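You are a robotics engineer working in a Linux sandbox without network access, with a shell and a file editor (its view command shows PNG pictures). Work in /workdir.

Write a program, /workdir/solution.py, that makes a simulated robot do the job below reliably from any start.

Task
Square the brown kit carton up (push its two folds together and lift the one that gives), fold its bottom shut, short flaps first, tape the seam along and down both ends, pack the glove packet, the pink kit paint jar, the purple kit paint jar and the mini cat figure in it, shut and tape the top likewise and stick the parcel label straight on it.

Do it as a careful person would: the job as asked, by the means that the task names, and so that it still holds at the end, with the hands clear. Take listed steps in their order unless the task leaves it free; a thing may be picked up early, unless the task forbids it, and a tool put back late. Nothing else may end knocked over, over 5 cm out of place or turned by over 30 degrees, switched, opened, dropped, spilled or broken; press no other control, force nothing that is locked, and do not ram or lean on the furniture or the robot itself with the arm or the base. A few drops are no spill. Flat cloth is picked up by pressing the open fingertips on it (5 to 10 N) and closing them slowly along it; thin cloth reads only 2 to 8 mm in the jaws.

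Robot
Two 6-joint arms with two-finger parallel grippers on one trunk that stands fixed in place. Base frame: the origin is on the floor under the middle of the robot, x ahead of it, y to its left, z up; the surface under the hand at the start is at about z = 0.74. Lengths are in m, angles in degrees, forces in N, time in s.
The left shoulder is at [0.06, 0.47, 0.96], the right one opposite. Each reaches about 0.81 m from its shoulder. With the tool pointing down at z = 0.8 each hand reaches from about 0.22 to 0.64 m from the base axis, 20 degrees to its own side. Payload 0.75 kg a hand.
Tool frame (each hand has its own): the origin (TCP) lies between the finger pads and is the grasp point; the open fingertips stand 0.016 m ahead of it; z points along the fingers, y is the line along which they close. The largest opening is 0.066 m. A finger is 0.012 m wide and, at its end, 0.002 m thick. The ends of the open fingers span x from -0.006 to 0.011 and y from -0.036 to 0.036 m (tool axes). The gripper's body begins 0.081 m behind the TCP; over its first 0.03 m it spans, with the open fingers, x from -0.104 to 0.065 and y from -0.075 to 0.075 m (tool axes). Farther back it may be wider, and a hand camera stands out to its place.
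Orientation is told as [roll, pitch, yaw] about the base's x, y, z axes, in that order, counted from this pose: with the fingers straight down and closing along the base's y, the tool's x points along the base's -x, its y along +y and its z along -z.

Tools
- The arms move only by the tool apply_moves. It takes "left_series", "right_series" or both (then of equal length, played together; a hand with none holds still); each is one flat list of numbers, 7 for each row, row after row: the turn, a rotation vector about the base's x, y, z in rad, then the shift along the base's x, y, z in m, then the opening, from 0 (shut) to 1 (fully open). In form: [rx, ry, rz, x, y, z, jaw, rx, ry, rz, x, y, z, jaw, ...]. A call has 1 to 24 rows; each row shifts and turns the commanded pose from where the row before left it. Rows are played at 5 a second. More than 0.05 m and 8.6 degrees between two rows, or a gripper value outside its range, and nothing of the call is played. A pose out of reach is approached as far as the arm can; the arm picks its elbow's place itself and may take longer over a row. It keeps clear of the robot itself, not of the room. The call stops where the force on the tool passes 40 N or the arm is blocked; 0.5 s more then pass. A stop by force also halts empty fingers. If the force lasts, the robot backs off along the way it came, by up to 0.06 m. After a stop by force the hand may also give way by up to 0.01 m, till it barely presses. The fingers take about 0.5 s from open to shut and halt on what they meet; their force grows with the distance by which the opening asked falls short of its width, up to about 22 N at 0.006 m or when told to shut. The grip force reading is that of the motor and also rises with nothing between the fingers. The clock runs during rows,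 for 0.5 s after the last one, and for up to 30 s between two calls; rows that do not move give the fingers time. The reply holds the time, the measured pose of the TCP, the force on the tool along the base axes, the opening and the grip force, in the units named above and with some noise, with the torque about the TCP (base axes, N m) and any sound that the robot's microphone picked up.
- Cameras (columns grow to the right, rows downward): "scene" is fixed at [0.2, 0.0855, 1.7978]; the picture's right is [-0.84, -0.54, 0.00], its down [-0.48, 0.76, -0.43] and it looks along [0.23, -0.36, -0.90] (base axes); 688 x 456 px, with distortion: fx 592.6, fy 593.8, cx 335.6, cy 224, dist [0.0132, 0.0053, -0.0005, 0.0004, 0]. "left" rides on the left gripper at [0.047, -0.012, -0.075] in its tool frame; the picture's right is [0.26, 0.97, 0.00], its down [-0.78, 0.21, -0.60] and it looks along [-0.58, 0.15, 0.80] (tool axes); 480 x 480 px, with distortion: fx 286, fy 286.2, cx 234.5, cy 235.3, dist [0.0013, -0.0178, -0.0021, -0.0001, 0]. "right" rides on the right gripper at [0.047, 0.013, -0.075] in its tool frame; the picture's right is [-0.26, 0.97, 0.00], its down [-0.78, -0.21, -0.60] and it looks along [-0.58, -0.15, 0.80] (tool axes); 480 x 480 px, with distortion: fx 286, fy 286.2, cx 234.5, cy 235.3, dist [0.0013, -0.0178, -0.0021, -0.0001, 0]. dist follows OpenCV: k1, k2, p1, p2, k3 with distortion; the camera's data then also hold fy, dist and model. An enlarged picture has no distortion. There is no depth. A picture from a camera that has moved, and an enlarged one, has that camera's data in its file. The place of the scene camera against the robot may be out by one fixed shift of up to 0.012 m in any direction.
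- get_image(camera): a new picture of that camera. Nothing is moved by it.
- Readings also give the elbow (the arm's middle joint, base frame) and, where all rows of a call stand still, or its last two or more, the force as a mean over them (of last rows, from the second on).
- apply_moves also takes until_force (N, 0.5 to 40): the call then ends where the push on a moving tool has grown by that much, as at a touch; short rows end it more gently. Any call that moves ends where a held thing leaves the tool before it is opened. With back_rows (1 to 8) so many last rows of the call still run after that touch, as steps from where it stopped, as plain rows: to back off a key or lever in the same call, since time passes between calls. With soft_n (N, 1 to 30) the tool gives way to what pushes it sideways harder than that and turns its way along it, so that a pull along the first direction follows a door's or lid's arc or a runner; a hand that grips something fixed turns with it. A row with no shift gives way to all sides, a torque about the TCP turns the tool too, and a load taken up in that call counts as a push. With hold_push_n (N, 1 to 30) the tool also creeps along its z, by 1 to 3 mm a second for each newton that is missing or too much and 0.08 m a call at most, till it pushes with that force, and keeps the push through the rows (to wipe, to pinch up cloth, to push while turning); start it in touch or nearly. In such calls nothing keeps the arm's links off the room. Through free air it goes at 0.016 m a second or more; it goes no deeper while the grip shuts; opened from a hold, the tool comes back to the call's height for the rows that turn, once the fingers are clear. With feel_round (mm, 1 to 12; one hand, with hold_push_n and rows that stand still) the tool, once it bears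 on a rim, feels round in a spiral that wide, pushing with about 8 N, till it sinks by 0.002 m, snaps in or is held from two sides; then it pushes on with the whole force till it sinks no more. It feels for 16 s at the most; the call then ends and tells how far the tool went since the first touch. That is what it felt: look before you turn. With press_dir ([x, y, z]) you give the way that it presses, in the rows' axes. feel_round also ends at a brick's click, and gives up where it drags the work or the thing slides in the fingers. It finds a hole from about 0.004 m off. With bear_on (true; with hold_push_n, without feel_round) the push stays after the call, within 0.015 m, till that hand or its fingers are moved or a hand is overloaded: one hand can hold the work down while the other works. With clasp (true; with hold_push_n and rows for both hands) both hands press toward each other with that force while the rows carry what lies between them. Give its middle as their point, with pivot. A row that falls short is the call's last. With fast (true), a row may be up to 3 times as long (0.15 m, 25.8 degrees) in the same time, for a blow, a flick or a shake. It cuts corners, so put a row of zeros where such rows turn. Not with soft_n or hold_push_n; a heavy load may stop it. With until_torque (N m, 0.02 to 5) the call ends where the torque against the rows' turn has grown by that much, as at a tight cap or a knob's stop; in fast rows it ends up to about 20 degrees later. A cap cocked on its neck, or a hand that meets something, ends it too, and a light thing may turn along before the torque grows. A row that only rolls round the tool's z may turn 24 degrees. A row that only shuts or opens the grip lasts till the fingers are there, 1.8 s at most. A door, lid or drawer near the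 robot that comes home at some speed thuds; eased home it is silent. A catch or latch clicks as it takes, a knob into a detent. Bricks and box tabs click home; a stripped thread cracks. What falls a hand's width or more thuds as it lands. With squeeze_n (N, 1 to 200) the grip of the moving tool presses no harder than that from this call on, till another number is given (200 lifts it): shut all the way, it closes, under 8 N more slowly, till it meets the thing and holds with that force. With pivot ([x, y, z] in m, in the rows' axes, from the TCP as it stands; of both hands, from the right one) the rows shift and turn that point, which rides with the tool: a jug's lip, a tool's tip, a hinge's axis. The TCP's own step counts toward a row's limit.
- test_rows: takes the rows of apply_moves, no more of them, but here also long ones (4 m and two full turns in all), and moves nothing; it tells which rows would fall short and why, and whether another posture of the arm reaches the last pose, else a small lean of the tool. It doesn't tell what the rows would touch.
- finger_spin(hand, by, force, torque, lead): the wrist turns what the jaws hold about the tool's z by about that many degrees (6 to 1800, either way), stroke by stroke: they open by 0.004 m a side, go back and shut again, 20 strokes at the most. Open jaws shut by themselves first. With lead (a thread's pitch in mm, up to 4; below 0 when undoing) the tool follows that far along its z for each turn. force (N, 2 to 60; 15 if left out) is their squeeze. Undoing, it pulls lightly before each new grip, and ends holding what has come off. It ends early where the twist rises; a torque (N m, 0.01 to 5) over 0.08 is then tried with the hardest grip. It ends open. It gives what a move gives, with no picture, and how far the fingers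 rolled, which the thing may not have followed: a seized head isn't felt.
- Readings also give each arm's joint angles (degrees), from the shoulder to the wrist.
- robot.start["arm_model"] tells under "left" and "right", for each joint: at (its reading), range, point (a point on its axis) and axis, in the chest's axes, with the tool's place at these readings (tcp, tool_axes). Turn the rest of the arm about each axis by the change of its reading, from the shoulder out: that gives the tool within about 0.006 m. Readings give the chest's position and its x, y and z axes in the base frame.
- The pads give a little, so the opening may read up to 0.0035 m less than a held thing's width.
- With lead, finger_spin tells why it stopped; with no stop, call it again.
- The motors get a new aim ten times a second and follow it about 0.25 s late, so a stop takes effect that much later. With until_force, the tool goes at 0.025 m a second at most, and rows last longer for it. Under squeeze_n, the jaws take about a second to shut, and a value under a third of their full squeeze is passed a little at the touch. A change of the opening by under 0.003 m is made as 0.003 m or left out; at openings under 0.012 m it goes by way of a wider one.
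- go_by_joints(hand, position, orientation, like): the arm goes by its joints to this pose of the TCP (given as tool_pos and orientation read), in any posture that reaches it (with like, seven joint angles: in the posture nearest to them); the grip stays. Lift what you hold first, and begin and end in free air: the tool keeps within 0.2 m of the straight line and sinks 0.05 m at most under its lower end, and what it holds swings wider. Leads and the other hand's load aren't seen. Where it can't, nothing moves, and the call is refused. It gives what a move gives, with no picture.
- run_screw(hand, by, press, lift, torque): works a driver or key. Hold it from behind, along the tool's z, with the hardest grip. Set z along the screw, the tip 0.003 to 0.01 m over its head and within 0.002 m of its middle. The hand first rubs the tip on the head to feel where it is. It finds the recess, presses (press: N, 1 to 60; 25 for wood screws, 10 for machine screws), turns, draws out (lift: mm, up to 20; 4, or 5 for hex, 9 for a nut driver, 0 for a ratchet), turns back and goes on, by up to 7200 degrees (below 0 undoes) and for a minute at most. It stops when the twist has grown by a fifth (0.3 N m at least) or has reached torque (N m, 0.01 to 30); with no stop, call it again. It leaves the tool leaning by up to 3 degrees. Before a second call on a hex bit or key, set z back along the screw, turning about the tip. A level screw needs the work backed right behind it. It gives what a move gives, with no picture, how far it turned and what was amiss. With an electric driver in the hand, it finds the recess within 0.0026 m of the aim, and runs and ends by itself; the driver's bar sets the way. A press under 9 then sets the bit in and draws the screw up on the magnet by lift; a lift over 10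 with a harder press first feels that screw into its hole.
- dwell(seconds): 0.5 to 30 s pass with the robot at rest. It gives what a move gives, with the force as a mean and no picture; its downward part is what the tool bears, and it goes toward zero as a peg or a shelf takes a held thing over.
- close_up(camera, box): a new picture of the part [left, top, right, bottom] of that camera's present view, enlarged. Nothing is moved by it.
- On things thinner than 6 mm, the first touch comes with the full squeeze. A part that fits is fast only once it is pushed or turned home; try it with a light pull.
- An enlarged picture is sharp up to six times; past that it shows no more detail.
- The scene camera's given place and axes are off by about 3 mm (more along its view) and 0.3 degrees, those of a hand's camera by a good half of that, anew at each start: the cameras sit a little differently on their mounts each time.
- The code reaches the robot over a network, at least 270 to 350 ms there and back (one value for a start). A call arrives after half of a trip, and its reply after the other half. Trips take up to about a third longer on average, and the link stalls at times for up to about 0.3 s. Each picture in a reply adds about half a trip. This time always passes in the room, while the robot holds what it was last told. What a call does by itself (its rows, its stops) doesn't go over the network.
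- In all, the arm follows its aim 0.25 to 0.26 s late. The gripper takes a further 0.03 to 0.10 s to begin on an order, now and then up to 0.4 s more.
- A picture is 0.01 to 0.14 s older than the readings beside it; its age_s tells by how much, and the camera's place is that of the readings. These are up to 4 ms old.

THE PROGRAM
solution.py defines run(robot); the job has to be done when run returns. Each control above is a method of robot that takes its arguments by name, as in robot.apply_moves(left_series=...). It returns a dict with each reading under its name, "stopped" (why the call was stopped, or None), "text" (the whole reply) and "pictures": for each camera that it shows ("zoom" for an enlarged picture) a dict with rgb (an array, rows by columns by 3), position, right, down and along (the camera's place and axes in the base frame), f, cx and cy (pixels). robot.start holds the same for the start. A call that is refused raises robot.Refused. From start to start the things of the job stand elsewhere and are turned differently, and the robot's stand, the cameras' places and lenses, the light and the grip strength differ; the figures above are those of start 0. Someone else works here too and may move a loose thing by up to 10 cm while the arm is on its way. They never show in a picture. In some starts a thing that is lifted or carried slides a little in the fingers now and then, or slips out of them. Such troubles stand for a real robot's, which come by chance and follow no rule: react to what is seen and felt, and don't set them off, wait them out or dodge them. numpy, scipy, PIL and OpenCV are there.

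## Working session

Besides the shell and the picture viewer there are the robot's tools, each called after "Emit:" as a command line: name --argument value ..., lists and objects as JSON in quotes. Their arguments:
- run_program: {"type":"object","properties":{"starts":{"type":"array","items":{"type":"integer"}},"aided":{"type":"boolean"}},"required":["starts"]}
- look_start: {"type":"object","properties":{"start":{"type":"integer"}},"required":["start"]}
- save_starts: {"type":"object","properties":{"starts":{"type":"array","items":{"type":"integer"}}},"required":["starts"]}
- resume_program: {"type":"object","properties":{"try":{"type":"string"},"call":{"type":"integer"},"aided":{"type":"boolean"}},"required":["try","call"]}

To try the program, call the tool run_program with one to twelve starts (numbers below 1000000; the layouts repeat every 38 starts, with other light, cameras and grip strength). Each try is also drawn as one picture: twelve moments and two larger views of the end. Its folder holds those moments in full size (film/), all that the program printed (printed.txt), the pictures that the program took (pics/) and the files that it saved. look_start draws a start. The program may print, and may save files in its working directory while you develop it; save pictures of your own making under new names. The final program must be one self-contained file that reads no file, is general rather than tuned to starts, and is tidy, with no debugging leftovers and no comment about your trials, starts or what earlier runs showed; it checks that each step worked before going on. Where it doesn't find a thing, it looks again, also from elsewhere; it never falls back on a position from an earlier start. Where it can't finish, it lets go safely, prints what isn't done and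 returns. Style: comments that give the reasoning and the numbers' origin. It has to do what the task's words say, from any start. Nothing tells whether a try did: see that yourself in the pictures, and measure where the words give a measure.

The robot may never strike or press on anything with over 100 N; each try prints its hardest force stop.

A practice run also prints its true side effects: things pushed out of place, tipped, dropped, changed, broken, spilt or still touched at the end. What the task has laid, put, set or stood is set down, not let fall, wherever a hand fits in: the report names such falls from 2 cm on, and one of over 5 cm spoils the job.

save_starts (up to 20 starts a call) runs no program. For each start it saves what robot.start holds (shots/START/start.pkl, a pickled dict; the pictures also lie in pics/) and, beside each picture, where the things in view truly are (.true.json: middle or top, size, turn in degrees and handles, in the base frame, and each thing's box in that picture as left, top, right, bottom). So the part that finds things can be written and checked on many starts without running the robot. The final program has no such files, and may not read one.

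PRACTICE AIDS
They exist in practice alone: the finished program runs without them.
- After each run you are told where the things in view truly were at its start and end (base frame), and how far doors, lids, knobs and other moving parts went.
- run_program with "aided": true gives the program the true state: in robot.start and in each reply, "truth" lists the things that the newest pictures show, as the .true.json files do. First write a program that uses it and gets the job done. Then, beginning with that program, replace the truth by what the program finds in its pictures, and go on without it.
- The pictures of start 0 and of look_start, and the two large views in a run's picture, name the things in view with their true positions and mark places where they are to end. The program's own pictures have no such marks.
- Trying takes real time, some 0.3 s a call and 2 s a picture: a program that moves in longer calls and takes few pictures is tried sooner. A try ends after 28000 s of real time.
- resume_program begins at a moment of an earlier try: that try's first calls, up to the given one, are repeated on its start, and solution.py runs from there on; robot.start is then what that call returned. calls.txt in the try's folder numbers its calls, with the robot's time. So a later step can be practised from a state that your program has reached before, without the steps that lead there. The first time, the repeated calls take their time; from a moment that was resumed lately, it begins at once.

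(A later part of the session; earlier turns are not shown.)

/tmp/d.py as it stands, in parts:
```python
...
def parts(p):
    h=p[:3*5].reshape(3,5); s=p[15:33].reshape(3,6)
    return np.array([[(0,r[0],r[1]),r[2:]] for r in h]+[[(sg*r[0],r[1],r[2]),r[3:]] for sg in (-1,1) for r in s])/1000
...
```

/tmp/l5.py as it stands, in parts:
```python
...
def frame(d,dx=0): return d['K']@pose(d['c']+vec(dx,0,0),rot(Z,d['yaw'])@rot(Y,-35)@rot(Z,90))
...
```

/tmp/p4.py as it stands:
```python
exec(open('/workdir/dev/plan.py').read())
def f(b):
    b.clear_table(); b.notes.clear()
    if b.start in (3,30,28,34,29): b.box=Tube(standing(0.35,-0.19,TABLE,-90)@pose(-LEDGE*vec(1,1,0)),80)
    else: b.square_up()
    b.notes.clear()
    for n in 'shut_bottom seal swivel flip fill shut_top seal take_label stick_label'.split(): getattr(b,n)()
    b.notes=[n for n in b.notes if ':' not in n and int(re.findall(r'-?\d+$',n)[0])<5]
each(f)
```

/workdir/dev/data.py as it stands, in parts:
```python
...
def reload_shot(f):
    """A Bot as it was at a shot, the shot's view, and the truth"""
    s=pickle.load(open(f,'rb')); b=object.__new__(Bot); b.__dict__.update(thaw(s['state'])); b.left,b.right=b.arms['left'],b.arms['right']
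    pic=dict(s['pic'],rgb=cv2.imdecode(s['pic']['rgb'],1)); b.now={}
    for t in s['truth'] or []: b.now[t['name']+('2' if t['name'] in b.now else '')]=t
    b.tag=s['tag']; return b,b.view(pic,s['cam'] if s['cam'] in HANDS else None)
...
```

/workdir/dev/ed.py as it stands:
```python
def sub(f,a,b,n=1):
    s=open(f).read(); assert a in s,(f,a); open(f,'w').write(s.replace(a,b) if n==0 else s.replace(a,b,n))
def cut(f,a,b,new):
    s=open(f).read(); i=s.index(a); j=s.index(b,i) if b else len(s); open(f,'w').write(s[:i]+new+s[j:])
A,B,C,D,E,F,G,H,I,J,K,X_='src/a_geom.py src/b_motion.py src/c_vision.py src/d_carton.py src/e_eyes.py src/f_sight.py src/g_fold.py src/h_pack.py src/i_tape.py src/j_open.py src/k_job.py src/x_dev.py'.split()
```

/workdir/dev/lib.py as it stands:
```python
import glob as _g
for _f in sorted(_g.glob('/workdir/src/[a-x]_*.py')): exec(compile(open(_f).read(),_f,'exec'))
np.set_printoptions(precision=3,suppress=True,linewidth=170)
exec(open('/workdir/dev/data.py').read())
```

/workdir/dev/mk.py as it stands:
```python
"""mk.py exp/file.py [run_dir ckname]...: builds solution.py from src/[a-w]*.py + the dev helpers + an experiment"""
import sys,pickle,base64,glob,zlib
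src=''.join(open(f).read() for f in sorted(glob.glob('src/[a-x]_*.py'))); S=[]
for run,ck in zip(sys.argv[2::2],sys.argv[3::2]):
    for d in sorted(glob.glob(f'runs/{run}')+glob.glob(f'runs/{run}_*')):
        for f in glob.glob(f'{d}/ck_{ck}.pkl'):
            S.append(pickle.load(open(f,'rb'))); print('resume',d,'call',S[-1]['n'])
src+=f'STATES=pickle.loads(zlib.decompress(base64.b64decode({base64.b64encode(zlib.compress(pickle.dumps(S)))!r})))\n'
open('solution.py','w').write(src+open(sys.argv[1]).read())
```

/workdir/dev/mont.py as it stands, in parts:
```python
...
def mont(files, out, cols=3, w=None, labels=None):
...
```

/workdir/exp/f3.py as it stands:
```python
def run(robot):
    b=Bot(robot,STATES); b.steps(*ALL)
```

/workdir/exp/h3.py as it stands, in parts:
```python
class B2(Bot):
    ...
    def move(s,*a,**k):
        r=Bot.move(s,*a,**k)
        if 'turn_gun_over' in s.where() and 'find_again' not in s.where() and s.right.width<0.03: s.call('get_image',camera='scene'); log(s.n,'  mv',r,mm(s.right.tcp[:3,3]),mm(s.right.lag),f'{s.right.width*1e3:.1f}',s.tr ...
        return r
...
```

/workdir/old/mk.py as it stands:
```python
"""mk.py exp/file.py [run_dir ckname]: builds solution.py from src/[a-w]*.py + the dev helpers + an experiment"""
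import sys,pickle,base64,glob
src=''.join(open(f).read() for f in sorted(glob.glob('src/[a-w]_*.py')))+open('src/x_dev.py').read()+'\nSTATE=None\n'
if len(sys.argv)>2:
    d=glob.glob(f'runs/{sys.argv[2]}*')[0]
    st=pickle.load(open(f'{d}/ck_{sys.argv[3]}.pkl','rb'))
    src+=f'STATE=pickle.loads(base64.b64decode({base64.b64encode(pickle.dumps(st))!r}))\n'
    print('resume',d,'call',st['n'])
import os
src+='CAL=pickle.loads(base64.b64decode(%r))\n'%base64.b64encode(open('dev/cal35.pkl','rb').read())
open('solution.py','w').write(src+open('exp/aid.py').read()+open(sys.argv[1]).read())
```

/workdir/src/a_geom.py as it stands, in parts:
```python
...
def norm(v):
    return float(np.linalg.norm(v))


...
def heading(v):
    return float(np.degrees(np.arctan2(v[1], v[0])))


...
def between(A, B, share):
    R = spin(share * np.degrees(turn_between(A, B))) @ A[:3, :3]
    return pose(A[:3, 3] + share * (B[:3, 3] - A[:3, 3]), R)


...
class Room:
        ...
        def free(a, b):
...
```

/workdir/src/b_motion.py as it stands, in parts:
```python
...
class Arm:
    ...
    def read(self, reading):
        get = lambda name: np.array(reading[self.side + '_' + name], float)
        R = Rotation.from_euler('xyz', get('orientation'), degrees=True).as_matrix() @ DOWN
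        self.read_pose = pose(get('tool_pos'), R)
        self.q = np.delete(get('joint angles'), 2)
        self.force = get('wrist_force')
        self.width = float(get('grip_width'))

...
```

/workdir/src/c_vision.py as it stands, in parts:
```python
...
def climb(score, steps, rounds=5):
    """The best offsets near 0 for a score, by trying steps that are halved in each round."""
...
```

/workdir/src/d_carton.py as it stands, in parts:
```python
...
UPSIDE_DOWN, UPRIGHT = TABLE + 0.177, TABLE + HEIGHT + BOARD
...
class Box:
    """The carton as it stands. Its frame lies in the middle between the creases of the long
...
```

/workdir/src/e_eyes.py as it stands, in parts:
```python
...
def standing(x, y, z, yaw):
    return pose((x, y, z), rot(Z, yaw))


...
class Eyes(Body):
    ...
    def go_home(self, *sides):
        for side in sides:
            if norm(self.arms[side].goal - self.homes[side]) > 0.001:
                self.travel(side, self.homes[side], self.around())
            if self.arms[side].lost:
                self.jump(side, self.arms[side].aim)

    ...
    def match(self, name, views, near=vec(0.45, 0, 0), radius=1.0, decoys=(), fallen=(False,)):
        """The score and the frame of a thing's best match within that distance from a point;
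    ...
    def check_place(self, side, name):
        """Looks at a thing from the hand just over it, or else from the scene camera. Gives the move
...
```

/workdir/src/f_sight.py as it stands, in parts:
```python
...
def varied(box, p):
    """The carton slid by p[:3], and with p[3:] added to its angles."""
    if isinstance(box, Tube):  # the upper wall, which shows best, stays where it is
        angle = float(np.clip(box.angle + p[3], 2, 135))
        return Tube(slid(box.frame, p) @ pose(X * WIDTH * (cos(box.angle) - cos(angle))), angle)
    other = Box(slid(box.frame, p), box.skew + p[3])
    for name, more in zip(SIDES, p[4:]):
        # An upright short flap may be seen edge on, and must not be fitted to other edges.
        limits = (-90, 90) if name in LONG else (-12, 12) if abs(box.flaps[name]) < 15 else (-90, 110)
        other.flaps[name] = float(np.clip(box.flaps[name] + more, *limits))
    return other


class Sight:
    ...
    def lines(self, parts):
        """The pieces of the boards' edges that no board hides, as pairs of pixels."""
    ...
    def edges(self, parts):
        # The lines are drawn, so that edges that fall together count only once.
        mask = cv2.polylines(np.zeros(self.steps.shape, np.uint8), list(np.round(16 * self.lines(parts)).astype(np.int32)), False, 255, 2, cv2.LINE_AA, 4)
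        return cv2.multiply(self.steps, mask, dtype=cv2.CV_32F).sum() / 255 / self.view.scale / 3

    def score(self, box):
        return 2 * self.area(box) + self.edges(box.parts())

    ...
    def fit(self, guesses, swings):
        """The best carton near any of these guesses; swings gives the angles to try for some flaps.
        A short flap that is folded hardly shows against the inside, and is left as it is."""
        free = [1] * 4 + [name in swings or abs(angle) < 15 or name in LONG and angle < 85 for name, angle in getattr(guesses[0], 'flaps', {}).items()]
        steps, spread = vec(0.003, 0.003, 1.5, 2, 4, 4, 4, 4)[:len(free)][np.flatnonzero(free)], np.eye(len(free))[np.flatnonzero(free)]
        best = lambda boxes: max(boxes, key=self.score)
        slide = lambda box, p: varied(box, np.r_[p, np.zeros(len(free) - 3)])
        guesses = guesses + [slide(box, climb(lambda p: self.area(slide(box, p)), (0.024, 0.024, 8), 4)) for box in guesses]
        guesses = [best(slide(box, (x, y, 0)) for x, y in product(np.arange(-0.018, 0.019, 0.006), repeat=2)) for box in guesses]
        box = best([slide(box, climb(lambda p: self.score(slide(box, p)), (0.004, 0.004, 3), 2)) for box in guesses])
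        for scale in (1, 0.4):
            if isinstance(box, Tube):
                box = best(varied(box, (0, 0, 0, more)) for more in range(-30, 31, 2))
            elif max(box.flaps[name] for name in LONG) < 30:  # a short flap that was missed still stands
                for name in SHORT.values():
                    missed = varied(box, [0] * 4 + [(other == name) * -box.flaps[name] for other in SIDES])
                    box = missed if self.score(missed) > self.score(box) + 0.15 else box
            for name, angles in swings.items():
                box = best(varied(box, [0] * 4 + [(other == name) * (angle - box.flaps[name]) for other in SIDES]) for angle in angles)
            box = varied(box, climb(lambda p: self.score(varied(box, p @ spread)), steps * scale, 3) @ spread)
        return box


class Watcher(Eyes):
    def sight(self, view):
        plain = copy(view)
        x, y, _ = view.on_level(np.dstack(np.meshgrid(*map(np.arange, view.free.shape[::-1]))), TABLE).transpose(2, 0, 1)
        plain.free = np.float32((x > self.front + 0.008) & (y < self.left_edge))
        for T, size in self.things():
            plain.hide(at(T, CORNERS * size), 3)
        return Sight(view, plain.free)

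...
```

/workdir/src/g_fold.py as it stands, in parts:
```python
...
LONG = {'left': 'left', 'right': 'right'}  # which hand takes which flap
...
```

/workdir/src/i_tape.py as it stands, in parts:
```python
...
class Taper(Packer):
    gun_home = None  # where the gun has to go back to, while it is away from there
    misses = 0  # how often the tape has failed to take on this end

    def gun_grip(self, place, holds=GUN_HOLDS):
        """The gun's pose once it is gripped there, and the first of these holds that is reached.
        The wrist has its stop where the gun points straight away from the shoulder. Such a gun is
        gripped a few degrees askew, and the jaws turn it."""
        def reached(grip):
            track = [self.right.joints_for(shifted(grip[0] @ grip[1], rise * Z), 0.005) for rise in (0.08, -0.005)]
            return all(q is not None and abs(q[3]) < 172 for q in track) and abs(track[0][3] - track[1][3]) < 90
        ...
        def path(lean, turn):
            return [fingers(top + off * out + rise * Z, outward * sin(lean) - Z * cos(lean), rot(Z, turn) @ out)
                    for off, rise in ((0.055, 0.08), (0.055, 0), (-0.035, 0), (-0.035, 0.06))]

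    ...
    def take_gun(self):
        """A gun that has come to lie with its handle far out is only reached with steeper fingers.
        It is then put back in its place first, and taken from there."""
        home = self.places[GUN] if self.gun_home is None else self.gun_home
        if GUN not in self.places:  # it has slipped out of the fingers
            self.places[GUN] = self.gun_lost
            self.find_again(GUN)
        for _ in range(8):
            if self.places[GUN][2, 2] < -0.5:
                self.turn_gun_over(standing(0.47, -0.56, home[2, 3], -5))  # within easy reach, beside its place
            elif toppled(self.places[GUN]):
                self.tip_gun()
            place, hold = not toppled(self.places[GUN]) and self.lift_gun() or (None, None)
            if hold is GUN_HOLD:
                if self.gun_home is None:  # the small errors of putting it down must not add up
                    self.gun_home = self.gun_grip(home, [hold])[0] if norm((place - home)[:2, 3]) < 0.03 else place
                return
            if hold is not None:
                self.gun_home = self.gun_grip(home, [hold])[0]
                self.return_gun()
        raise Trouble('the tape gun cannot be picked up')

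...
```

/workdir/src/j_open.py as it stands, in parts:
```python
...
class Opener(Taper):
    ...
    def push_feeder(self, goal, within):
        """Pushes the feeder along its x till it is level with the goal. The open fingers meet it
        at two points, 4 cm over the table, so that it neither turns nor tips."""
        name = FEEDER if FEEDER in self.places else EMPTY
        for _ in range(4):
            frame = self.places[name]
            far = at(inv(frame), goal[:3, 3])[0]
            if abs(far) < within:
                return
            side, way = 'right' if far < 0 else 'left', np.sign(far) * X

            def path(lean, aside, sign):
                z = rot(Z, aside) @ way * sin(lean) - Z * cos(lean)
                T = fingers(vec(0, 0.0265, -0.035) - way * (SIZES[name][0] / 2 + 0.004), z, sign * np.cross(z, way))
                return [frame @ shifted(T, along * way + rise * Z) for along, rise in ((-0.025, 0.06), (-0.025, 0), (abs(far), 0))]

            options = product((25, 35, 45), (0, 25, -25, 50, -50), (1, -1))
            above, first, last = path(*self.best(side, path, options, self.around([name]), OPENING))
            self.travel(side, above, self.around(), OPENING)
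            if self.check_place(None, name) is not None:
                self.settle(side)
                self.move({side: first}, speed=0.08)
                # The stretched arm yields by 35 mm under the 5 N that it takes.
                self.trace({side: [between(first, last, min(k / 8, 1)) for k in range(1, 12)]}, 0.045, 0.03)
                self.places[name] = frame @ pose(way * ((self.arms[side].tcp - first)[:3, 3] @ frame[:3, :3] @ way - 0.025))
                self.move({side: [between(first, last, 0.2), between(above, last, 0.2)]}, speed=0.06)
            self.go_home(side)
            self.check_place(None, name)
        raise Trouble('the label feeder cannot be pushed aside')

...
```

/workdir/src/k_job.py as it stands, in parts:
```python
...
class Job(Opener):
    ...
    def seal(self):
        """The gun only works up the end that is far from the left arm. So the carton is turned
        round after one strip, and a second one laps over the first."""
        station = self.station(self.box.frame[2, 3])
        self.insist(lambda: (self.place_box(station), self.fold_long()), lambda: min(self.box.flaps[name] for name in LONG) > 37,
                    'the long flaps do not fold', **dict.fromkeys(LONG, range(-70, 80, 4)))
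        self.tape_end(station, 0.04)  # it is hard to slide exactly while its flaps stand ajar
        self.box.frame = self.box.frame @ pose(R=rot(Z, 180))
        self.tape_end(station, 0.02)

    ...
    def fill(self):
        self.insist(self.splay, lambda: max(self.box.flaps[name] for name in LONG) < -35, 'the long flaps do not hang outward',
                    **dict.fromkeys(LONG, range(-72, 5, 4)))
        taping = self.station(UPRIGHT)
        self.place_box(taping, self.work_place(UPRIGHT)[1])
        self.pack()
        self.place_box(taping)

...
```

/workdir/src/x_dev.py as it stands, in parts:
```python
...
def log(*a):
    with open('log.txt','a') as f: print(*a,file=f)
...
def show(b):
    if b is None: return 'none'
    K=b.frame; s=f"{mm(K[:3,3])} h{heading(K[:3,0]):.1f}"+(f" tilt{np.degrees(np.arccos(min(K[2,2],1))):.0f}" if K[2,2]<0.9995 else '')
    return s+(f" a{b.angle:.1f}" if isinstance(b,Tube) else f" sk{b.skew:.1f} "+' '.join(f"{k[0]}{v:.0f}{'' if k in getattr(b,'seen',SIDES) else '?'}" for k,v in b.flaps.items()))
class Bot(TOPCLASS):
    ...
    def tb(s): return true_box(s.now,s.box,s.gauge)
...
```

```bash
cd /workdir; python3 - <<'E'
exec(open('dev/ed.py').read())
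sub(J,"""                self.move({side: [between(first, last, 0.2), between(above, last, 0.2)]}, speed=0.06)
            self.go_home(side)
            self.check_place(None, name)
""","""                self.move({side: [between(first, last, 0.2), between(above, last, 0.2)]}, speed=0.06)
                self.go_home(side)
                self.check_place(None, name)
""")
sub(J,"""EMPTY
        for _ in range(4):""","""EMPTY
        for _ in range(8):""")
E
cat > /tmp/f1.py <<'E'
exec(open('/workdir/dev/lib.py').read())
ims=[]
for n in (711,719,729):
    b,v=reload_shot(f'/workdir/runs/128_start246/shot_{n:04d}.pkl'); s=b.sight(v); t=b.tb(); print(show(b.box),'|',show(t),v.T[:3,3])
    t=Box(standing(*t.frame[:2,3],UPRIGHT,heading(t.frame[:3,0])),t.skew); t.flaps=dict(near=0,far=0,left=-60,right=-59)
    for a in range(-88,-30,4):
        t.flaps['left']=a; print(f'{a}:{s.score(t):.2f}',end=' ')
    print(); t.flaps['left']=-60
    im=np.clip(v.rgb*(0.5+0.5*v.free[...,None]),0,255).astype(np.uint8)
    ims.append(cv2.polylines(im,list(np.round(s.lines(t.parts())).astype(np.int32)),False,(0,255,0),1))
mont(ims,3,500)
E
OMP_NUM_THREADS=1 python3 /tmp/f1.py; grep -h -o -E " l-[0-9]+ r-[0-9]+.*" runs/12[0-8]*/log.txt | grep -E "[lr]~" | cut -c1-60 | head -40 | tr '\n' ';'; echo;  grep -h -E "^[0-9]+ fill" runs/1[12]*/log.txt | grep -o -E " l-[0-9]+ r-[0-9]+" | sort | uniq -c | tr '\n' ';'
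```

```text
[360, -115, 845] h125.0 sk-2.3 n0 f1 l-62 r-60 | [359, -115, 844] h125.4 sk-2.5 n0 f1 l-60 r-59 [ 0.215 -0.326  1.791]
-88:3.17 -84:3.23 -80:3.33 -76:3.39 -72:3.42 -68:3.43 -64:3.43 -60:3.42 -56:3.39 -52:3.31 -48:3.20 -44:3.11 -40:3.09 -36:3.05 -32:3.01 
[360, -115, 845] h125.5 sk-2.6 n1 f-0 l-71 r-60 | [342, -128, 844] h126.1 sk-2.5 n0 f1 l-71? r-59 [ 0.215 -0.326  1.791]
-88:3.27 -84:3.35 -80:3.41 -76:3.42 -72:3.43 -68:3.42 -64:3.43 -60:3.46 -56:3.47 -52:3.40 -48:3.28 -44:3.15 -40:3.11 -36:3.07 -32:3.04 
[340, -130, 845] h126.0 sk-2.6 n1 f-0 l-74 r-59 | [341, -128, 844] h126.2 sk-2.5 n0 f1 l-74? r-59 [ 0.215 -0.326  1.791]
-88:3.37 -84:3.34 -80:3.26 -76:3.19 -72:3.17 -68:3.15 -64:3.17 -60:3.22 -56:3.30 -52:3.40 -48:3.43 -44:3.30 -40:3.12 -36:3.06 -32:3.02 
 l-60 r-60 l~-69; l-58 r-59 r~-66; l-59 r-60 ERR[3,1],-0.5 r~-66; l-62 r-59 r~-68; l-60 r-59 l~-71;
      1  l-57 r-59;      2  l-58 r-58;      3  l-58 r-59;      2  l-58 r-60;      5  l-59 r-58;      6  l-59 r-59;      3  l-59 r-60;      1  l-59 r-61;      1  l-60 r-57;      4  l-60 r-58;      8  l-60 r-59;      6  l-60 r-60;      2  l-61 r-58;      7  l-61 r-59;      1  l-61 r-60;      4  l-62 r-58;      3  l-62 r-59;      1  l-62 r-60;
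```

View /workdir/v/a.png

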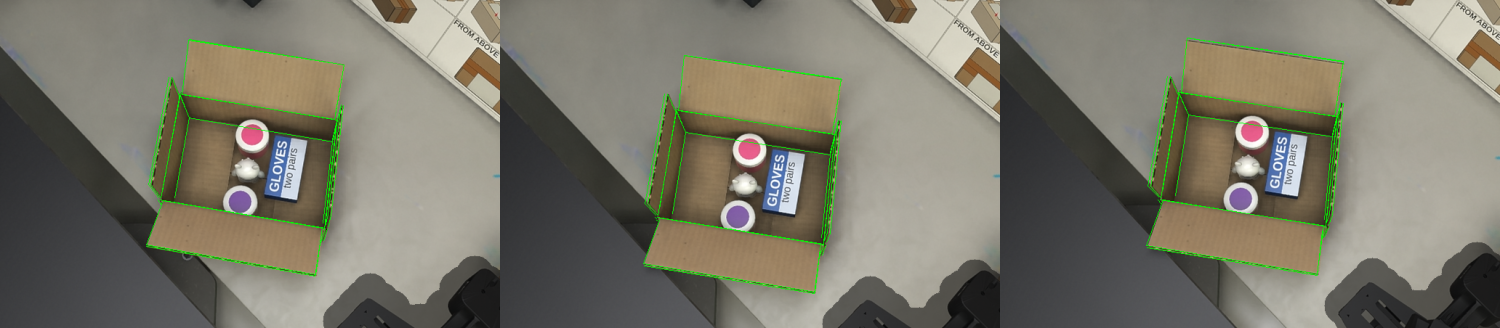

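```bash
cd /workdir; cp -r src /tmp/src_before; python3 - <<'E'
exec(open('dev/ed.py').read())
sub(F,"""        # An upright short flap may be seen edge on, and must not be fitted to other edges.
        limits = (-90, 90) if""","""        # A long flap springs back to 62 degrees outward at the most. An upright short one may be
        # seen edge on, and must not be fitted to other edges.
        limits = (-62, 90) if""")
sub(F,"""        A short flap that is folded hardly shows against the inside, and is left as it is.\"\"\"
        free = [1] * 4 + [name in swings or abs(angle) < 15 or name in LONG and angle < 85 for name, angle in getattr(guesses[0], 'flaps', {}).items()]
""","""        A short flap that is folded hardly shows against the inside, and is left as it is.\"\"\"
        def merit(box):  # seen face on, a flap looks alike over 20 degrees; it then keeps its angle
            return self.score(box) - sum(min(0.004 * abs(box.flaps[name] - flaps[name]), 0.05) for name in flaps if name in LONG)

        flaps = getattr(guesses[0], 'flaps', {})
        free = [1] * 4 + [name in swings or abs(angle) < 15 or name in LONG and angle < 85 for name, angle in flaps.items()]
""")
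sub(F,"best = lambda boxes: max(boxes, key=self.score)","best = lambda boxes: max(boxes, key=merit)")
sub(F,"climb(lambda p: self.score(varied(box, p @ spread))","climb(lambda p: merit(varied(box, p @ spread))")
sub(K,"range(-70, 80, 4)","range(-62, 80, 4)")
sub(K,"range(-72, 5, 4)","range(-60, 5, 4)")
E
cat > /tmp/f2.py <<'E'
import sys
exec(open('/workdir/dev/lib.py').read().replace('/workdir/src/',sys.argv[1]))
out=[]
for d in sorted(glob.glob('/workdir/runs/12[28]_*')):
    if not os.path.exists(d+'/log.txt'): continue
    for l in open(d+'/log.txt'):
        m=re.match(r'(\d+) (fill|place_box|seal|shut_top) \[.* l(-?\d+) r(-?\d+)',l)
        if not m or not(int(m[3])<-30 or 30<int(m[3])<80): continue
        f=f'{d}/shot_{int(m[1]):04d}.pkl'
        if not os.path.exists(f): continue
        b,v=reload_shot(f); t=b.tb()
        if t is None: continue
        sw={'fill':dict.fromkeys(LONG,range(-60,5,4)),'seal':dict.fromkeys(LONG,range(-62,80,4))}.get(m[2],{})
        e=b.sight(v).fit([b.box],sw)
        out.append([m[2]=='seal',m[2]=='fill']+[e.flaps[n]-t.flaps[n] for n in LONG]+[b.box.flaps[n]-t.flaps[n] for n in LONG]+[norm((e.frame-t.frame)[:2,3])*1e3])
A=np.array(out,float)
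for nm,k in (('seal',A[:,0]>0),('fill',A[:,1]>0),('other',A[:,:2].sum(1)==0)):
    print(nm,k.sum(),'rms',np.sqrt((A[k,2:]**2).mean(0)),'max',np.abs(A[k,2:]).max(0))
E
(OMP_NUM_THREADS=1 python3 /tmp/f2.py /tmp/src_before/ > /tmp/o1 2>&1 &  OMP_NUM_THREADS=1 python3 /tmp/f2.py /workdir/src/ > /tmp/o2 2>&1; wait); cat /tmp/o1 /tmp/o2
```

```text
seal 34 rms [ 0.656  2.349  5.808 10.128  1.659] max [ 2.     7.924 18.6   40.4    3.609]
fill 15 rms [1.036 2.69  4.709 3.804 1.578] max [3.1   5.5   6.089 5.763 3.33 ]
other 40 rms [6.201 5.864 6.048 6.236 1.664] max [36.7   36.7   36.7   36.7    3.487]
seal 34 rms [ 0.677  2.045  5.808 10.128  1.72 ] max [ 2.     5.924 18.6   40.4    4.136]
fill 15 rms [0.562 1.663 4.709 3.804 1.538] max [1.3   3.4   6.089 5.763 3.123]
other 40 rms [5.882 5.874 6.048 6.236 1.663] max [36.7   36.7   36.7   36.7    3.274]
```

```bash
cd /workdir; (OMP_NUM_THREADS=1 python3 dev/p4.py 6 9 > /tmp/o1 2>&1 &  OMP_NUM_THREADS=1 python3 dev/p4.py 18 30 > /tmp/o2 2>&1; wait); cut -c1-200 /tmp/o1 /tmp/o2 | tail -30; cat dev/p4.py | head -40; python3 dev/mk.py exp/f3.py
```

```text
    self.tape_end(station, 0.04)  # it is hard to slide exactly while its flaps stand ajar
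    ~~~~~~~~~~~~~^^^^^^^^^^^^^^^
  File "/workdir/src/k_job.py", line 65, in tape_end
    self.insist(step, lambda: laid and self.seam_taped(), 'the tape does not hold', 4)
    ~~~~~~~~~~~^^^^^^^^^^^^^^^^^^^^^^^^^^^^^^^^^^^^^^^^^^^^^^^^^^^^^^^^^^^^^^^^^^^^^^^
  File "/workdir/src/g_fold.py", line 22, in insist
    step()
    ~~~~^^
  File "/workdir/src/k_job.py", line 60, in step
    self.tape()
    ~~~~~~~~~^^
  File "/workdir/src/i_tape.py", line 275, in tape
    self.tape_up(slope)
    ~~~~~~~~~~~~^^^^^^^
  File "/workdir/src/i_tape.py", line 224, in tape_up
    bearing, self.aside = END_TRIES[self.misses % len(END_TRIES)]
                                    ~~~~~~~~~~~~^~~~~~~~~~~~~~~~
TypeError: unsupported operand type(s) for %: 'dict' and 'int'
"""

The above exception was the direct cause of the following exception:

Traceback (most recent call last):
  File "/workdir/dev/p4.py", line 6, in <module>
    each(f)
    ~~~~^^^
  File "<string>", line 62, in each
TypeError: unsupported operand type(s) for %: 'dict' and 'int'
exec(open('/workdir/dev/plan.py').read())
def f(b):
    b.make_room(); b.square_up(); b.notes.clear()
    for n in 'shut_bottom seal swivel flip fill shut_top seal take_label stick_label put_back'.split(): getattr(b,n)()
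    b.notes=[n for n in b.notes if n[:2]=='L:' or ':' not in n and int(re.findall(r'-?\d+$',n)[0])<5]
each(f)
```

```bash
cd /workdir; grep -n "misses" src/*.py | cut -c1-120; sed -i 's/self\.misses/self.end_tries/g; s/^    misses = 0  # how often/    end_tries = 0  # how often/' src/i_tape.py; grep -n "end_tries" src/*.py | cut -c1-120; (OMP_NUM_THREADS=1 python3 dev/p4.py 6 9 18 30 > /tmp/o1 2>&1); cut -c1-200 /tmp/o1 | tail -30; python3 dev/mk.py exp/f3.py
```

```text
src/e_eyes.py:302:        def misses(p):
src/e_eyes.py:310:            miss, scale = np.concatenate(misses(p)), reach / 5
src/e_eyes.py:319:        good = [(view.side, (np.abs(miss) < 1).sum()) for view, miss in zip(views, misses(p))]
src/h_pack.py:21:        self.misses = dict.fromkeys(HOLDS, 0)  # how many picks of each thing have failed in a row
src/h_pack.py:40:        rank = self.misses[name] // 2  # a way that has failed twice gives place to the next best
src/h_pack.py:68:        narrowest = size[1] - (0.008 if self.misses[name] else 0.0045)
src/h_pack.py:69:        self.misses[name] += 1
src/h_pack.py:81:                arm.load, self.misses[name] = at(inv(T) @ self.places.pop(name), box_points(size)), 0
src/i_tape.py:29:    misses = 0  # how often the tape has failed to take on this end
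src/i_tape.py:224:            bearing, self.aside = END_TRIES[self.misses % len(END_TRIES)]
src/i_tape.py:235:                    self.misses = 0
src/i_tape.py:239:            self.misses += 1
src/i_tape.py:29:    end_tries = 0  # how often the tape has failed to take on this end
src/i_tape.py:224:            bearing, self.aside = END_TRIES[self.end_tries % len(END_TRIES)]
src/i_tape.py:235:                    self.end_tries = 0
src/i_tape.py:239:            self.end_tries += 1
6 L:(-1, -20)  [652 calls 3105 rows 25s]
9 L:(-1, -20)  [699 calls 3326 rows 20s]
18 L:(1, -20)  [691 calls 3400 rows 21s]
30 L:(-1, 20)  [725 calls 3443 rows 29s]
```

Emit:
run_program --starts '[234,237,220,246,253,254,255,256,257,258,259,260]' --aided true

```text
start 234: the program ran to its end; ended at 2372 s after 1119 calls; force stops 0; side effects: none; picture: runs/129_start234/film.png
truly, at the start (base frame, m): brown kit carton middle [0.396, -0.014, 0.742], turned -108.0 degrees; glove packet middle [0.352, 0.351, 0.753], turned 67.0 degrees; brown kit carton inside top [0.354, -0.001, 0.818], turned -108.0 degrees; kit paint jar middle [0.338, 0.231, 0.765], turned 96.0 degrees; kit paint jar middle [0.474, 0.252, 0.765], turned -142.0 degrees; mini cat figure middle [0.442, 0.175, 0.778], turned -100.0 degrees; parcel label middle [0.602, 0.171, 0.815], turned -111.0 degrees; brown kit carton back wall middle [0.351, -0.157, 0.751], turned to 178.0 degrees (shut 90.0, open 0.0); brown kit carton back bottom flap middle [0.266, -0.13, 0.751], turned to 0.0 degrees (shut 90.0, open 0.0); brown kit carton left wall middle [0.407, 0.019, 0.748], turned to 2.0 degrees (shut 90.0, open 0.0); brown kit carton front bottom flap middle [0.311, 0.013, 0.742], turned to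 0.0 degrees (shut 90.0, open 0.0); brown kit carton left bottom flap middle [0.326, 0.045, 0.748], turned to 0.0 degrees (shut 90.0, open 0.0); brown kit carton back top flap middle [0.435, -0.184, 0.751], turned to 0.0 degrees (shut 90.0, open 0.0); brown kit carton front top flap middle [0.481, -0.041, 0.742], turned to 0.0 degrees (shut 90.0, open 0.0); brown kit carton left top flap middle [0.488, -0.006, 0.748], turned to 0.0 degrees (shut 90.0, open 0.0); label feeder middle [0.627, 0.162, 0.777], turned -111.0 degrees
truly, at the end (base frame, m): brown kit carton middle [0.305, -0.172, 0.792], turned 128.0 degrees; parcel label middle [0.384, -0.104, 0.845], turned -143.0 degrees; brown kit carton left top flap middle [0.408, -0.181, 0.837], turned to 93.4 degrees (shut 90.0, open 0.0); brown kit carton front top flap middle [0.336, -0.148, 0.843], turned to 90.2 degrees (shut 90.0, open 0.0); red tape gun middle [0.463, -0.523, 0.769], turned 11.0 degrees; brown kit carton left wall middle [0.433, -0.21, 0.792], turned to 87.5 degrees (shut 90.0, open 0.0); brown kit carton back top flap middle [0.393, -0.096, 0.843], turned to 90.3 degrees (shut 90.0, open 0.0); brown kit carton right top flap middle [0.32, -0.063, 0.839], turned to 90.0 degrees (shut 90.0, open 0.0); brown kit carton back wall middle [0.423, -0.073, 0.792], turned to 92.5 degrees (shut 90.0, open 0.0); brown kit carton back bottom flap middle [0.393, -0.096, 0.742], turned to 90.0 degrees (shut 90.0, open 0.0); label feeder middle [0.627, 0.162, 0.777], turned -111.0 degrees
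truly, parts that move: brown kit carton back wall turns from 90 (shut) to 0 (open) degrees: 178 at the start, 45 to 178 on the way, 92.5 at the end; brown kit carton back bottom flap turns from 90 (shut) to 0 (open) degrees: 0 at the start, -7 to 90.4 on the way, 90 at the end; brown kit carton left wall turns from 90 (shut) to 0 (open) degrees: 2 at the start, 2 to 135 on the way, 87.5 at the end; brown kit carton front bottom flap turns from 90 (shut) to 0 (open) degrees: 0 at the start, -1 to 90.5 on the way, 90 at the end; brown kit carton left bottom flap turns from 90 (shut) to 0 (open) degrees: 0 at the start, -0.4 to 158.6 on the way, 92.7 at the end; brown kit carton back top flap turns from 90 (shut) to 0 (open) degrees: 0 at the start, -100.1 to 90.4 on the way, 90.3 at the end; brown kit carton front top flap turns from 90 (shut) to 0 (open) degrees: 0 at the start, -102.5 to 90.4 on the way, 90.2 at the end; brown kit carton left top flap turns from 90 (shut) to 0 (open) degrees: 0 at the start, -3 to 154.7 on the way, 93.4 at the end

start 237: the program ran to its end; ended at 2213 s after 1042 calls; force stops 1, the hardest at 46 N; side effects: none; picture: runs/129_start237/film.png
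truly, at the start (base frame, m): brown kit carton middle [0.443, -0.163, 0.742], turned -105.0 degrees; glove packet middle [0.293, 0.053, 0.753], turned -111.0 degrees; brown kit carton inside top [0.4, -0.151, 0.818], turned -105.0 degrees; kit paint jar middle [0.363, 0.148, 0.765], turned 179.0 degrees; kit paint jar middle [0.454, 0.163, 0.765], turned -75.0 degrees; mini cat figure middle [0.407, 0.045, 0.778], turned 51.0 degrees; parcel label middle [0.558, 0.132, 0.815], turned -62.0 degrees; label feeder middle [0.581, 0.144, 0.777], turned -62.0 degrees; brown kit carton left bottom flap middle [0.37, -0.107, 0.748], turned to 0.0 degrees (shut 90.0, open 0.0); brown kit carton front bottom flap middle [0.357, -0.14, 0.742], turned to 0.0 degrees (shut 90.0, open 0.0); brown kit carton back bottom flap middle [0.318, -0.285, 0.751], turned to 0.0 degrees (shut 90.0, open 0.0); brown kit carton left wall middle [0.452, -0.129, 0.748], turned to 2.0 degrees (shut 90.0, open 0.0); brown kit carton right bottom flap middle [0.313, -0.32, 0.744], turned to -0.0 degrees (shut 90.0, open 0.0); brown kit carton back wall middle [0.404, -0.308, 0.751], turned to 178.0 degrees (shut 90.0, open 0.0); brown kit carton left top flap middle [0.534, -0.151, 0.748], turned to 0.0 degrees (shut 90.0, open 0.0); brown kit carton right wall middle [0.395, -0.342, 0.744], turned to 2.0 degrees (shut 90.0, open 0.0)
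truly, at the end (base frame, m): brown kit carton middle [0.307, -0.157, 0.792], turned 126.0 degrees; mini cat figure middle [0.371, -0.109, 0.781], turned 134.0 degrees; parcel label middle [0.394, -0.093, 0.845], turned -144.0 degrees; brown kit carton right top flap middle [0.324, -0.048, 0.839], turned to 90.3 degrees (shut 90.0, open 0.0); brown kit carton right wall middle [0.301, -0.018, 0.792], turned to 87.4 degrees (shut 90.0, open 0.0); label feeder middle [0.581, 0.144, 0.777], turned -62.0 degrees; brown kit carton back top flap middle [0.396, -0.083, 0.843], turned to 90.3 degrees (shut 90.0, open 0.0); brown kit carton back wall middle [0.427, -0.061, 0.792], turned to 92.6 degrees (shut 90.0, open 0.0)
truly, parts that move: brown kit carton left bottom flap turns from 90 (shut) to 0 (open) degrees: 0 at the start, -0.6 to 148.6 on the way, 89.7 at the end; brown kit carton front bottom flap turns from 90 (shut) to 0 (open) degrees: 0 at the start, -0.5 to 90.4 on the way, 90 at the end; brown kit carton back bottom flap turns from 90 (shut) to 0 (open) degrees: 0 at the start, -14.1 to 90.4 on the way, 90 at the end; brown kit carton left wall turns from 90 (shut) to 0 (open) degrees: 2 at the start, 2 to 135 on the way, 87.4 at the end; brown kit carton right bottom flap turns from 90 (shut) to 0 (open) degrees: -0 at the start, -0 to 156.2 on the way, 89.7 at the end; brown kit carton back wall turns from 90 (shut) to 0 (open) degrees: 178 at the start, 45 to 178 on the way, 92.6 at the end; brown kit carton left top flap turns from 90 (shut) to 0 (open) degrees: 0 at the start, -0.4 to 155.5 on the way, 90.4 at the end; brown kit carton right wall turns from 90 (shut) to 0 (open) degrees: 2 at the start, 2 to 135 on the way, 87.4 at the end

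start 220: the program ran to its end; ended at 433 s after 189 calls; force stops 0; side effects: none; picture: runs/129_start220/film.png
truly, at the start (base frame, m): brown kit carton middle [0.443, -0.301, 0.742], turned -104.0 degrees; glove packet middle [0.321, 0.128, 0.753], turned -11.0 degrees; brown kit carton inside top [0.4, -0.29, 0.818], turned -104.0 degrees; kit paint jar middle [0.33, -0.113, 0.765], turned -42.0 degrees; kit paint jar middle [0.531, 0.176, 0.765], turned -106.0 degrees; mini cat figure middle [0.515, -0.133, 0.778], turned -91.0 degrees; parcel label middle [0.474, 0.006, 0.815], turned -58.0 degrees; brown kit carton back wall middle [0.405, -0.446, 0.751], turned to 178.0 degrees (shut 90.0, open 0.0); brown kit carton back bottom flap middle [0.319, -0.424, 0.751], turned to 0.0 degrees (shut 90.0, open 0.0); brown kit carton front bottom flap middle [0.357, -0.278, 0.742], turned to 0.0 degrees (shut 90.0, open 0.0); brown kit carton left bottom flap middle [0.369, -0.245, 0.748], turned to 0.0 degrees (shut 90.0, open 0.0); brown kit carton left wall middle [0.452, -0.267, 0.748], turned to 2.0 degrees (shut 90.0, open 0.0); brown kit carton right bottom flap middle [0.314, -0.459, 0.744], turned to -0.0 degrees (shut 90.0, open 0.0); brown kit carton right wall middle [0.397, -0.48, 0.744], turned to 2.0 degrees (shut 90.0, open 0.0); brown kit carton back top flap middle [0.491, -0.468, 0.751], turned to 0.0 degrees (shut 90.0, open 0.0); brown kit carton front top flap middle [0.529, -0.323, 0.742], turned to 0.0 degrees (shut 90.0, open 0.0)
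truly, at the end (base frame, m): brown kit carton middle [0.485, -0.122, 0.742], turned -104.0 degrees; glove packet middle [0.34, 0.304, 0.753], turned -30.0 degrees; brown kit carton inside top [0.442, -0.111, 0.818], turned -104.0 degrees; kit paint jar middle [0.446, 0.331, 0.765], turned 98.0 degrees; kit paint jar middle [0.531, 0.176, 0.765], turned -106.0 degrees; mini cat figure middle [0.517, 0.279, 0.778], turned -1.0 degrees; parcel label middle [0.385, 0.186, 0.815], turned -62.0 degrees; label feeder middle [0.408, 0.198, 0.777], turned -62.0 degrees
truly, parts that move: brown kit carton back wall turns from 90 (shut) to 0 (open) degrees: 178 at the start, 178 to 178 on the way, 178 at the end; brown kit carton back bottom flap turns from 90 (shut) to 0 (open) degrees: 0 at the start, 0 to 0 on the way, 0 at the end; brown kit carton front bottom flap turns from 90 (shut) to 0 (open) degrees: 0 at the start, 0 to 0 on the way, 0 at the end; brown kit carton left bottom flap turns from 90 (shut) to 0 (open) degrees: 0 at the start, 0 to 0 on the way, 0 at the end; brown kit carton left wall turns from 90 (shut) to 0 (open) degrees: 2 at the start, 2 to 2 on the way, 2 at the end; brown kit carton right bottom flap turns from 90 (shut) to 0 (open) degrees: -0 at the start, -0 to -0 on the way, -0 at the end; brown kit carton right wall turns from 90 (shut) to 0 (open) degrees: 2 at the start, 2 to 2 on the way, 2 at the end; brown kit carton back top flap turns from 90 (shut) to 0 (open) degrees: 0 at the start, 0 to 0 on the way, 0 at the end

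start 246: the program ran to its end; ended at 2151 s after 1074 calls; force stops 0; side effects: none; picture: runs/129_start246/film.png
truly, at the start (base frame, m): brown kit carton middle [0.472, -0.206, 0.742], turned -78.0 degrees; glove packet middle [0.349, 0.324, 0.753], turned -36.0 degrees; brown kit carton inside top [0.428, -0.215, 0.818], turned -78.0 degrees; kit paint jar middle [0.342, 0.198, 0.765], turned 164.0 degrees; kit paint jar middle [0.354, -0.02, 0.765], turned 60.0 degrees; mini cat figure middle [0.475, 0.011, 0.778], turned 127.0 degrees; parcel label middle [0.574, 0.145, 0.815], turned -88.0 degrees; label feeder middle [0.6, 0.146, 0.777], turned -88.0 degrees; brown kit carton left bottom flap middle [0.381, -0.189, 0.748], turned to 0.0 degrees (shut 90.0, open 0.0); brown kit carton left wall middle [0.464, -0.172, 0.748], turned to 2.0 degrees (shut 90.0, open 0.0); brown kit carton front bottom flap middle [0.385, -0.225, 0.742], turned to 0.1 degrees (shut 90.0, open 0.0); brown kit carton left top flap middle [0.547, -0.154, 0.748], turned to 0.0 degrees (shut 90.0, open 0.0); brown kit carton front top flap middle [0.559, -0.187, 0.742], turned to 0.0 degrees (shut 90.0, open 0.0); brown kit carton back bottom flap middle [0.416, -0.371, 0.751], turned to 0.0 degrees (shut 90.0, open 0.0)
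truly, at the end (base frame, m): brown kit carton middle [0.307, -0.166, 0.792], turned 124.0 degrees; mini cat figure middle [0.374, -0.123, 0.782], turned -51.0 degrees; parcel label middle [0.393, -0.101, 0.845], turned -146.0 degrees; brown kit carton left top flap middle [0.408, -0.183, 0.836], turned to 95.1 degrees (shut 90.0, open 0.0); brown kit carton front top flap middle [0.338, -0.145, 0.843], turned to 90.3 degrees (shut 90.0, open 0.0); brown kit carton left wall middle [0.431, -0.213, 0.792], turned to 87.5 degrees (shut 90.0, open 0.0); red tape gun middle [0.474, -0.528, 0.769], turned 0.0 degrees; brown kit carton right wall middle [0.306, -0.027, 0.792], turned to 87.5 degrees (shut 90.0, open 0.0); brown kit carton right top flap middle [0.329, -0.058, 0.839], turned to 90.5 degrees (shut 90.0, open 0.0); brown kit carton back top flap middle [0.399, -0.096, 0.843], turned to 90.3 degrees (shut 90.0, open 0.0); label feeder middle [0.6, 0.146, 0.777], turned -88.0 degrees; brown kit carton back wall middle [0.431, -0.075, 0.792], turned to 92.5 degrees (shut 90.0, open 0.0)
truly, parts that move: brown kit carton left bottom flap turns from 90 (shut) to 0 (open) degrees: 0 at the start, -0.1 to 155 on the way, 90.4 at the end; brown kit carton left wall turns from 90 (shut) to 0 (open) degrees: 2 at the start, 2 to 135 on the way, 87.5 at the end; brown kit carton front bottom flap turns from 90 (shut) to 0 (open) degrees: 0.1 at the start, -0.2 to 90.4 on the way, 90 at the end; brown kit carton left top flap turns from 90 (shut) to 0 (open) degrees: 0 at the start, -0.3 to 157.4 on the way, 95.1 at the end; brown kit carton front top flap turns from 90 (shut) to 0 (open) degrees: 0 at the start, -103.2 to 90.5 on the way, 90.3 at the end; brown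 kit carton back bottom flap turns from 90 (shut) to 0 (open) degrees: 0 at the start, -6.4 to 90.4 on the way, 90 at the end; brown kit carton back wall turns from 90 (shut) to 0 (open) degrees: 178 at the start, 45 to 178 on the way, 92.5 at the end; brown kit carton back top flap turns from 90 (shut) to 0 (open) degrees: 0 at the start, -99.4 to 90.4 on the way, 90.3 at the end

start 253: the program ran to its end; ended at 2004 s after 982 calls; force stops 0; side effects: none; picture: runs/129_start253/film.png
truly, at the start (base frame, m): brown kit carton middle [0.391, -0.065, 0.742], turned -89.0 degrees; glove packet middle [0.464, 0.112, 0.753], turned -78.0 degrees; brown kit carton inside top [0.347, -0.065, 0.818], turned -89.0 degrees; kit paint jar middle [0.572, 0.025, 0.765], turned 48.0 degrees; kit paint jar middle [0.384, 0.395, 0.765], turned -8.0 degrees; mini cat figure middle [0.43, 0.25, 0.778], turned 177.0 degrees; parcel label middle [0.549, 0.254, 0.815], turned -56.0 degrees; brown kit carton left bottom flap middle [0.306, -0.031, 0.748], turned to 0.0 degrees (shut 90.0, open 0.0); brown kit carton front bottom flap middle [0.303, -0.066, 0.742], turned to 0.0 degrees (shut 90.0, open 0.0); brown kit carton left wall middle [0.391, -0.03, 0.748], turned to 2.0 degrees (shut 90.0, open 0.0); brown kit carton back bottom flap middle [0.305, -0.216, 0.751], turned to 0.0 degrees (shut 90.0, open 0.0); label feeder middle [0.57, 0.268, 0.777], turned -56.0 degrees; brown kit carton back wall middle [0.394, -0.215, 0.751], turned to 178.0 degrees (shut 90.0, open 0.0); brown kit carton left top flap middle [0.476, -0.028, 0.748], turned to 0.0 degrees (shut 90.0, open 0.0); brown kit carton front top flap middle [0.48, -0.063, 0.742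], turned to 0.0 degrees (shut 90.0, open 0.0); brown kit carton back top flap middle [0.482, -0.213, 0.751], turned to 0.0 degrees (shut 90.0, open 0.0)
truly, at the end (base frame, m): brown kit carton middle [0.304, -0.162, 0.792], turned 126.0 degrees; mini cat figure middle [0.368, -0.12, 0.782], turned -56.0 degrees; parcel label middle [0.386, -0.095, 0.845], turned -144.0 degrees; brown kit carton left top flap middle [0.406, -0.175, 0.837], turned to 92.7 degrees (shut 90.0, open 0.0); brown kit carton front top flap middle [0.335, -0.14, 0.843], turned to 90.3 degrees (shut 90.0, open 0.0); brown kit carton left wall middle [0.43, -0.205, 0.792], turned to 87.4 degrees (shut 90.0, open 0.0); red tape gun middle [0.47, -0.521, 0.769], turned 7.0 degrees; brown kit carton right wall middle [0.298, -0.024, 0.792], turned to 87.4 degrees (shut 90.0, open 0.0); brown kit carton right top flap middle [0.322, -0.054, 0.839], turned to 90.4 degrees (shut 90.0, open 0.0); label feeder middle [0.57, 0.268, 0.777], turned -56.0 degrees; brown kit carton back top flap middle [0.393, -0.089, 0.843], turned to 90.3 degrees (shut 90.0, open 0.0); brown kit carton back wall middle [0.424, -0.067, 0.792], turned to 92.6 degrees (shut 90.0, open 0.0)
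truly, parts that move: brown kit carton left bottom flap turns from 90 (shut) to 0 (open) degrees: 0 at the start, 0 to 153.2 on the way, 89.7 at the end; brown kit carton front bottom flap turns from 90 (shut) to 0 (open) degrees: 0 at the start, -0.6 to 90.4 on the way, 90 at the end; brown kit carton left wall turns from 90 (shut) to 0 (open) degrees: 2 at the start, 2 to 135 on the way, 87.4 at the end; brown kit carton back bottom flap turns from 90 (shut) to 0 (open) degrees: 0 at the start, -7.8 to 90.4 on the way, 90 at the end; brown kit carton back wall turns from 90 (shut) to 0 (open) degrees: 178 at the start, 45 to 178 on the way, 92.6 at the end; brown kit carton left top flap turns from 90 (shut) to 0 (open) degrees: 0 at the start, -1.7 to 153.3 on the way, 92.7 at the end; brown kit carton front top flap turns from 90 (shut) to 0 (open) degrees: 0 at the start, -103.5 to 90.4 on the way, 90.3 at the end; brown kit carton back top flap turns from 90 (shut) to 0 (open) degrees: 0 at the start, -100.7 to 90.4 on the way, 90.3 at the end

start 254: the program ran to its end; ended at 1746 s after 962 calls; force stops 0; side effects: none; picture: runs/129_start254/film.png
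truly, at the start (base frame, m): glove packet middle [0.394, 0.276, 0.753], turned 160.0 degrees; brown kit carton inside top [0.402, -0.202, 0.818], turned -93.0 degrees; kit paint jar middle [0.289, 0.208, 0.765], turned -54.0 degrees; kit paint jar middle [0.497, 0.002, 0.765], turned -1.0 degrees; mini cat figure middle [0.414, -0.057, 0.778], turned 25.0 degrees; parcel label middle [0.544, 0.145, 0.815], turned -90.0 degrees; brown kit carton left bottom flap middle [0.363, -0.165, 0.748], turned to 0.0 degrees (shut 90.0, open 0.0); brown kit carton front bottom flap middle [0.357, -0.2, 0.742], turned to 0.0 degrees (shut 90.0, open 0.0); brown kit carton left wall middle [0.448, -0.169, 0.748], turned to 2.0 degrees (shut 90.0, open 0.0); brown kit carton back bottom flap middle [0.351, -0.35, 0.751], turned to 0.0 degrees (shut 90.0, open 0.0); brown kit carton left top flap middle [0.533, -0.173, 0.748], turned to 0.0 degrees (shut 90.0, open 0.0); brown kit carton front top flap middle [0.535, -0.208, 0.742], turned to 0.0 degrees (shut 90.0, open 0.0); brown kit carton back wall middle [0.44, -0.354, 0.751], turned to 178.0 degrees (shut 90.0, open 0.0); label feeder middle [0.57, 0.145, 0.777], turned -90.0 degrees; brown kit carton back top flap middle [0.528, -0.358, 0.751], turned to 0.0 degrees (shut 90.0, open 0.0)
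truly, at the end (base frame, m): brown kit carton middle [0.309, -0.171, 0.792], turned 127.0 degrees; mini cat figure middle [0.374, -0.124, 0.782], turned 133.0 degrees; parcel label middle [0.394, -0.104, 0.845], turned -143.0 degrees; brown kit carton left top flap middle [0.412, -0.182, 0.837], turned to 93.0 degrees (shut 90.0, open 0.0); brown kit carton front top flap middle [0.34, -0.148, 0.843], turned to 90.3 degrees (shut 90.0, open 0.0); red tape gun middle [0.435, -0.578, 0.769], turned 13.0 degrees; brown kit carton left wall middle [0.436, -0.211, 0.792], turned to 87.5 degrees (shut 90.0, open 0.0); brown kit carton right top flap middle [0.326, -0.062, 0.839], turned to 90.1 degrees (shut 90.0, open 0.0); brown kit carton right wall middle [0.302, -0.032, 0.792], turned to 87.5 degrees (shut 90.0, open 0.0); brown kit carton back top flap middle [0.398, -0.096, 0.843], turned to 90.3 degrees (shut 90.0, open 0.0); label feeder middle [0.57, 0.145, 0.777], turned -90.0 degrees; brown kit carton back wall middle [0.428, -0.073, 0.792], turned to 92.5 degrees (shut 90.0, open 0.0)
truly, parts that move: brown kit carton left bottom flap turns from 90 (shut) to 0 (open) degrees: 0 at the start, 0 to 156.5 on the way, 91.5 at the end; brown kit carton front bottom flap turns from 90 (shut) to 0 (open) degrees: 0 at the start, -0.9 to 90.5 on the way, 90 at the end; brown kit carton left wall turns from 90 (shut) to 0 (open) degrees: 2 at the start, 2 to 135 on the way, 87.5 at the end; brown kit carton back bottom flap turns from 90 (shut) to 0 (open) degrees: 0 at the start, -9.4 to 90.4 on the way, 90 at the end; brown kit carton left top flap turns from 90 (shut) to 0 (open) degrees: 0 at the start, -1.9 to 156.3 on the way, 93 at the end; brown kit carton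 front top flap turns from 90 (shut) to 0 (open) degrees: 0 at the start, -101.1 to 90.4 on the way, 90.3 at the end; brown kit carton back wall turns from 90 (shut) to 0 (open) degrees: 178 at the start, 45 to 178 on the way, 92.5 at the end; brown kit carton back top flap turns from 90 (shut) to 0 (open) degrees: 0 at the start, -100.3 to 90.4 on the way, 90.3 at the end

start 255: the program did not end by itself; ended at 118 s after 52 calls; force stops 0; side effects: none; picture: runs/129_start255/film.png
truly, at the start (base frame, m): brown kit carton middle [0.424, -0.255, 0.742], turned -90.0 degrees; glove packet middle [0.4, 0.017, 0.753], turned 10.0 degrees; brown kit carton inside top [0.379, -0.255, 0.818], turned -90.0 degrees; kit paint jar middle [0.482, 0.177, 0.765], turned -88.0 degrees; kit paint jar middle [0.306, 0.015, 0.765], turned -105.0 degrees; mini cat figure middle [0.401, 0.197, 0.778], turned -173.0 degrees; parcel label middle [0.544, 0.045, 0.815], turned -90.0 degrees; brown kit carton left bottom flap middle [0.339, -0.22, 0.748], turned to 0.0 degrees (shut 90.0, open 0.0); brown kit carton left wall middle [0.424, -0.22, 0.748], turned to 2.0 degrees (shut 90.0, open 0.0); brown kit carton front bottom flap middle [0.335, -0.255, 0.742], turned to 0.0 degrees (shut 90.0, open 0.0); label feeder middle [0.57, 0.045, 0.777], turned -90.0 degrees; brown kit carton left top flap middle [0.509, -0.22, 0.748], turned to 0.0 degrees (shut 90.0, open 0.0); brown kit carton front top flap middle [0.513, -0.255, 0.742], turned to 0.0 degrees (shut 90.0, open 0.0); brown kit carton back bottom flap middle [0.335, -0.405, 0.751], turned to 0.0 degrees (shut 90.0, open 0.0); brown kit carton back wall middle [0.424, -0.405, 0.751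], turned to 178.0 degrees (shut 90.0, open 0.0); brown kit carton back top flap middle [0.513, -0.405, 0.751], turned to 0.0 degrees (shut 90.0, open 0.0)
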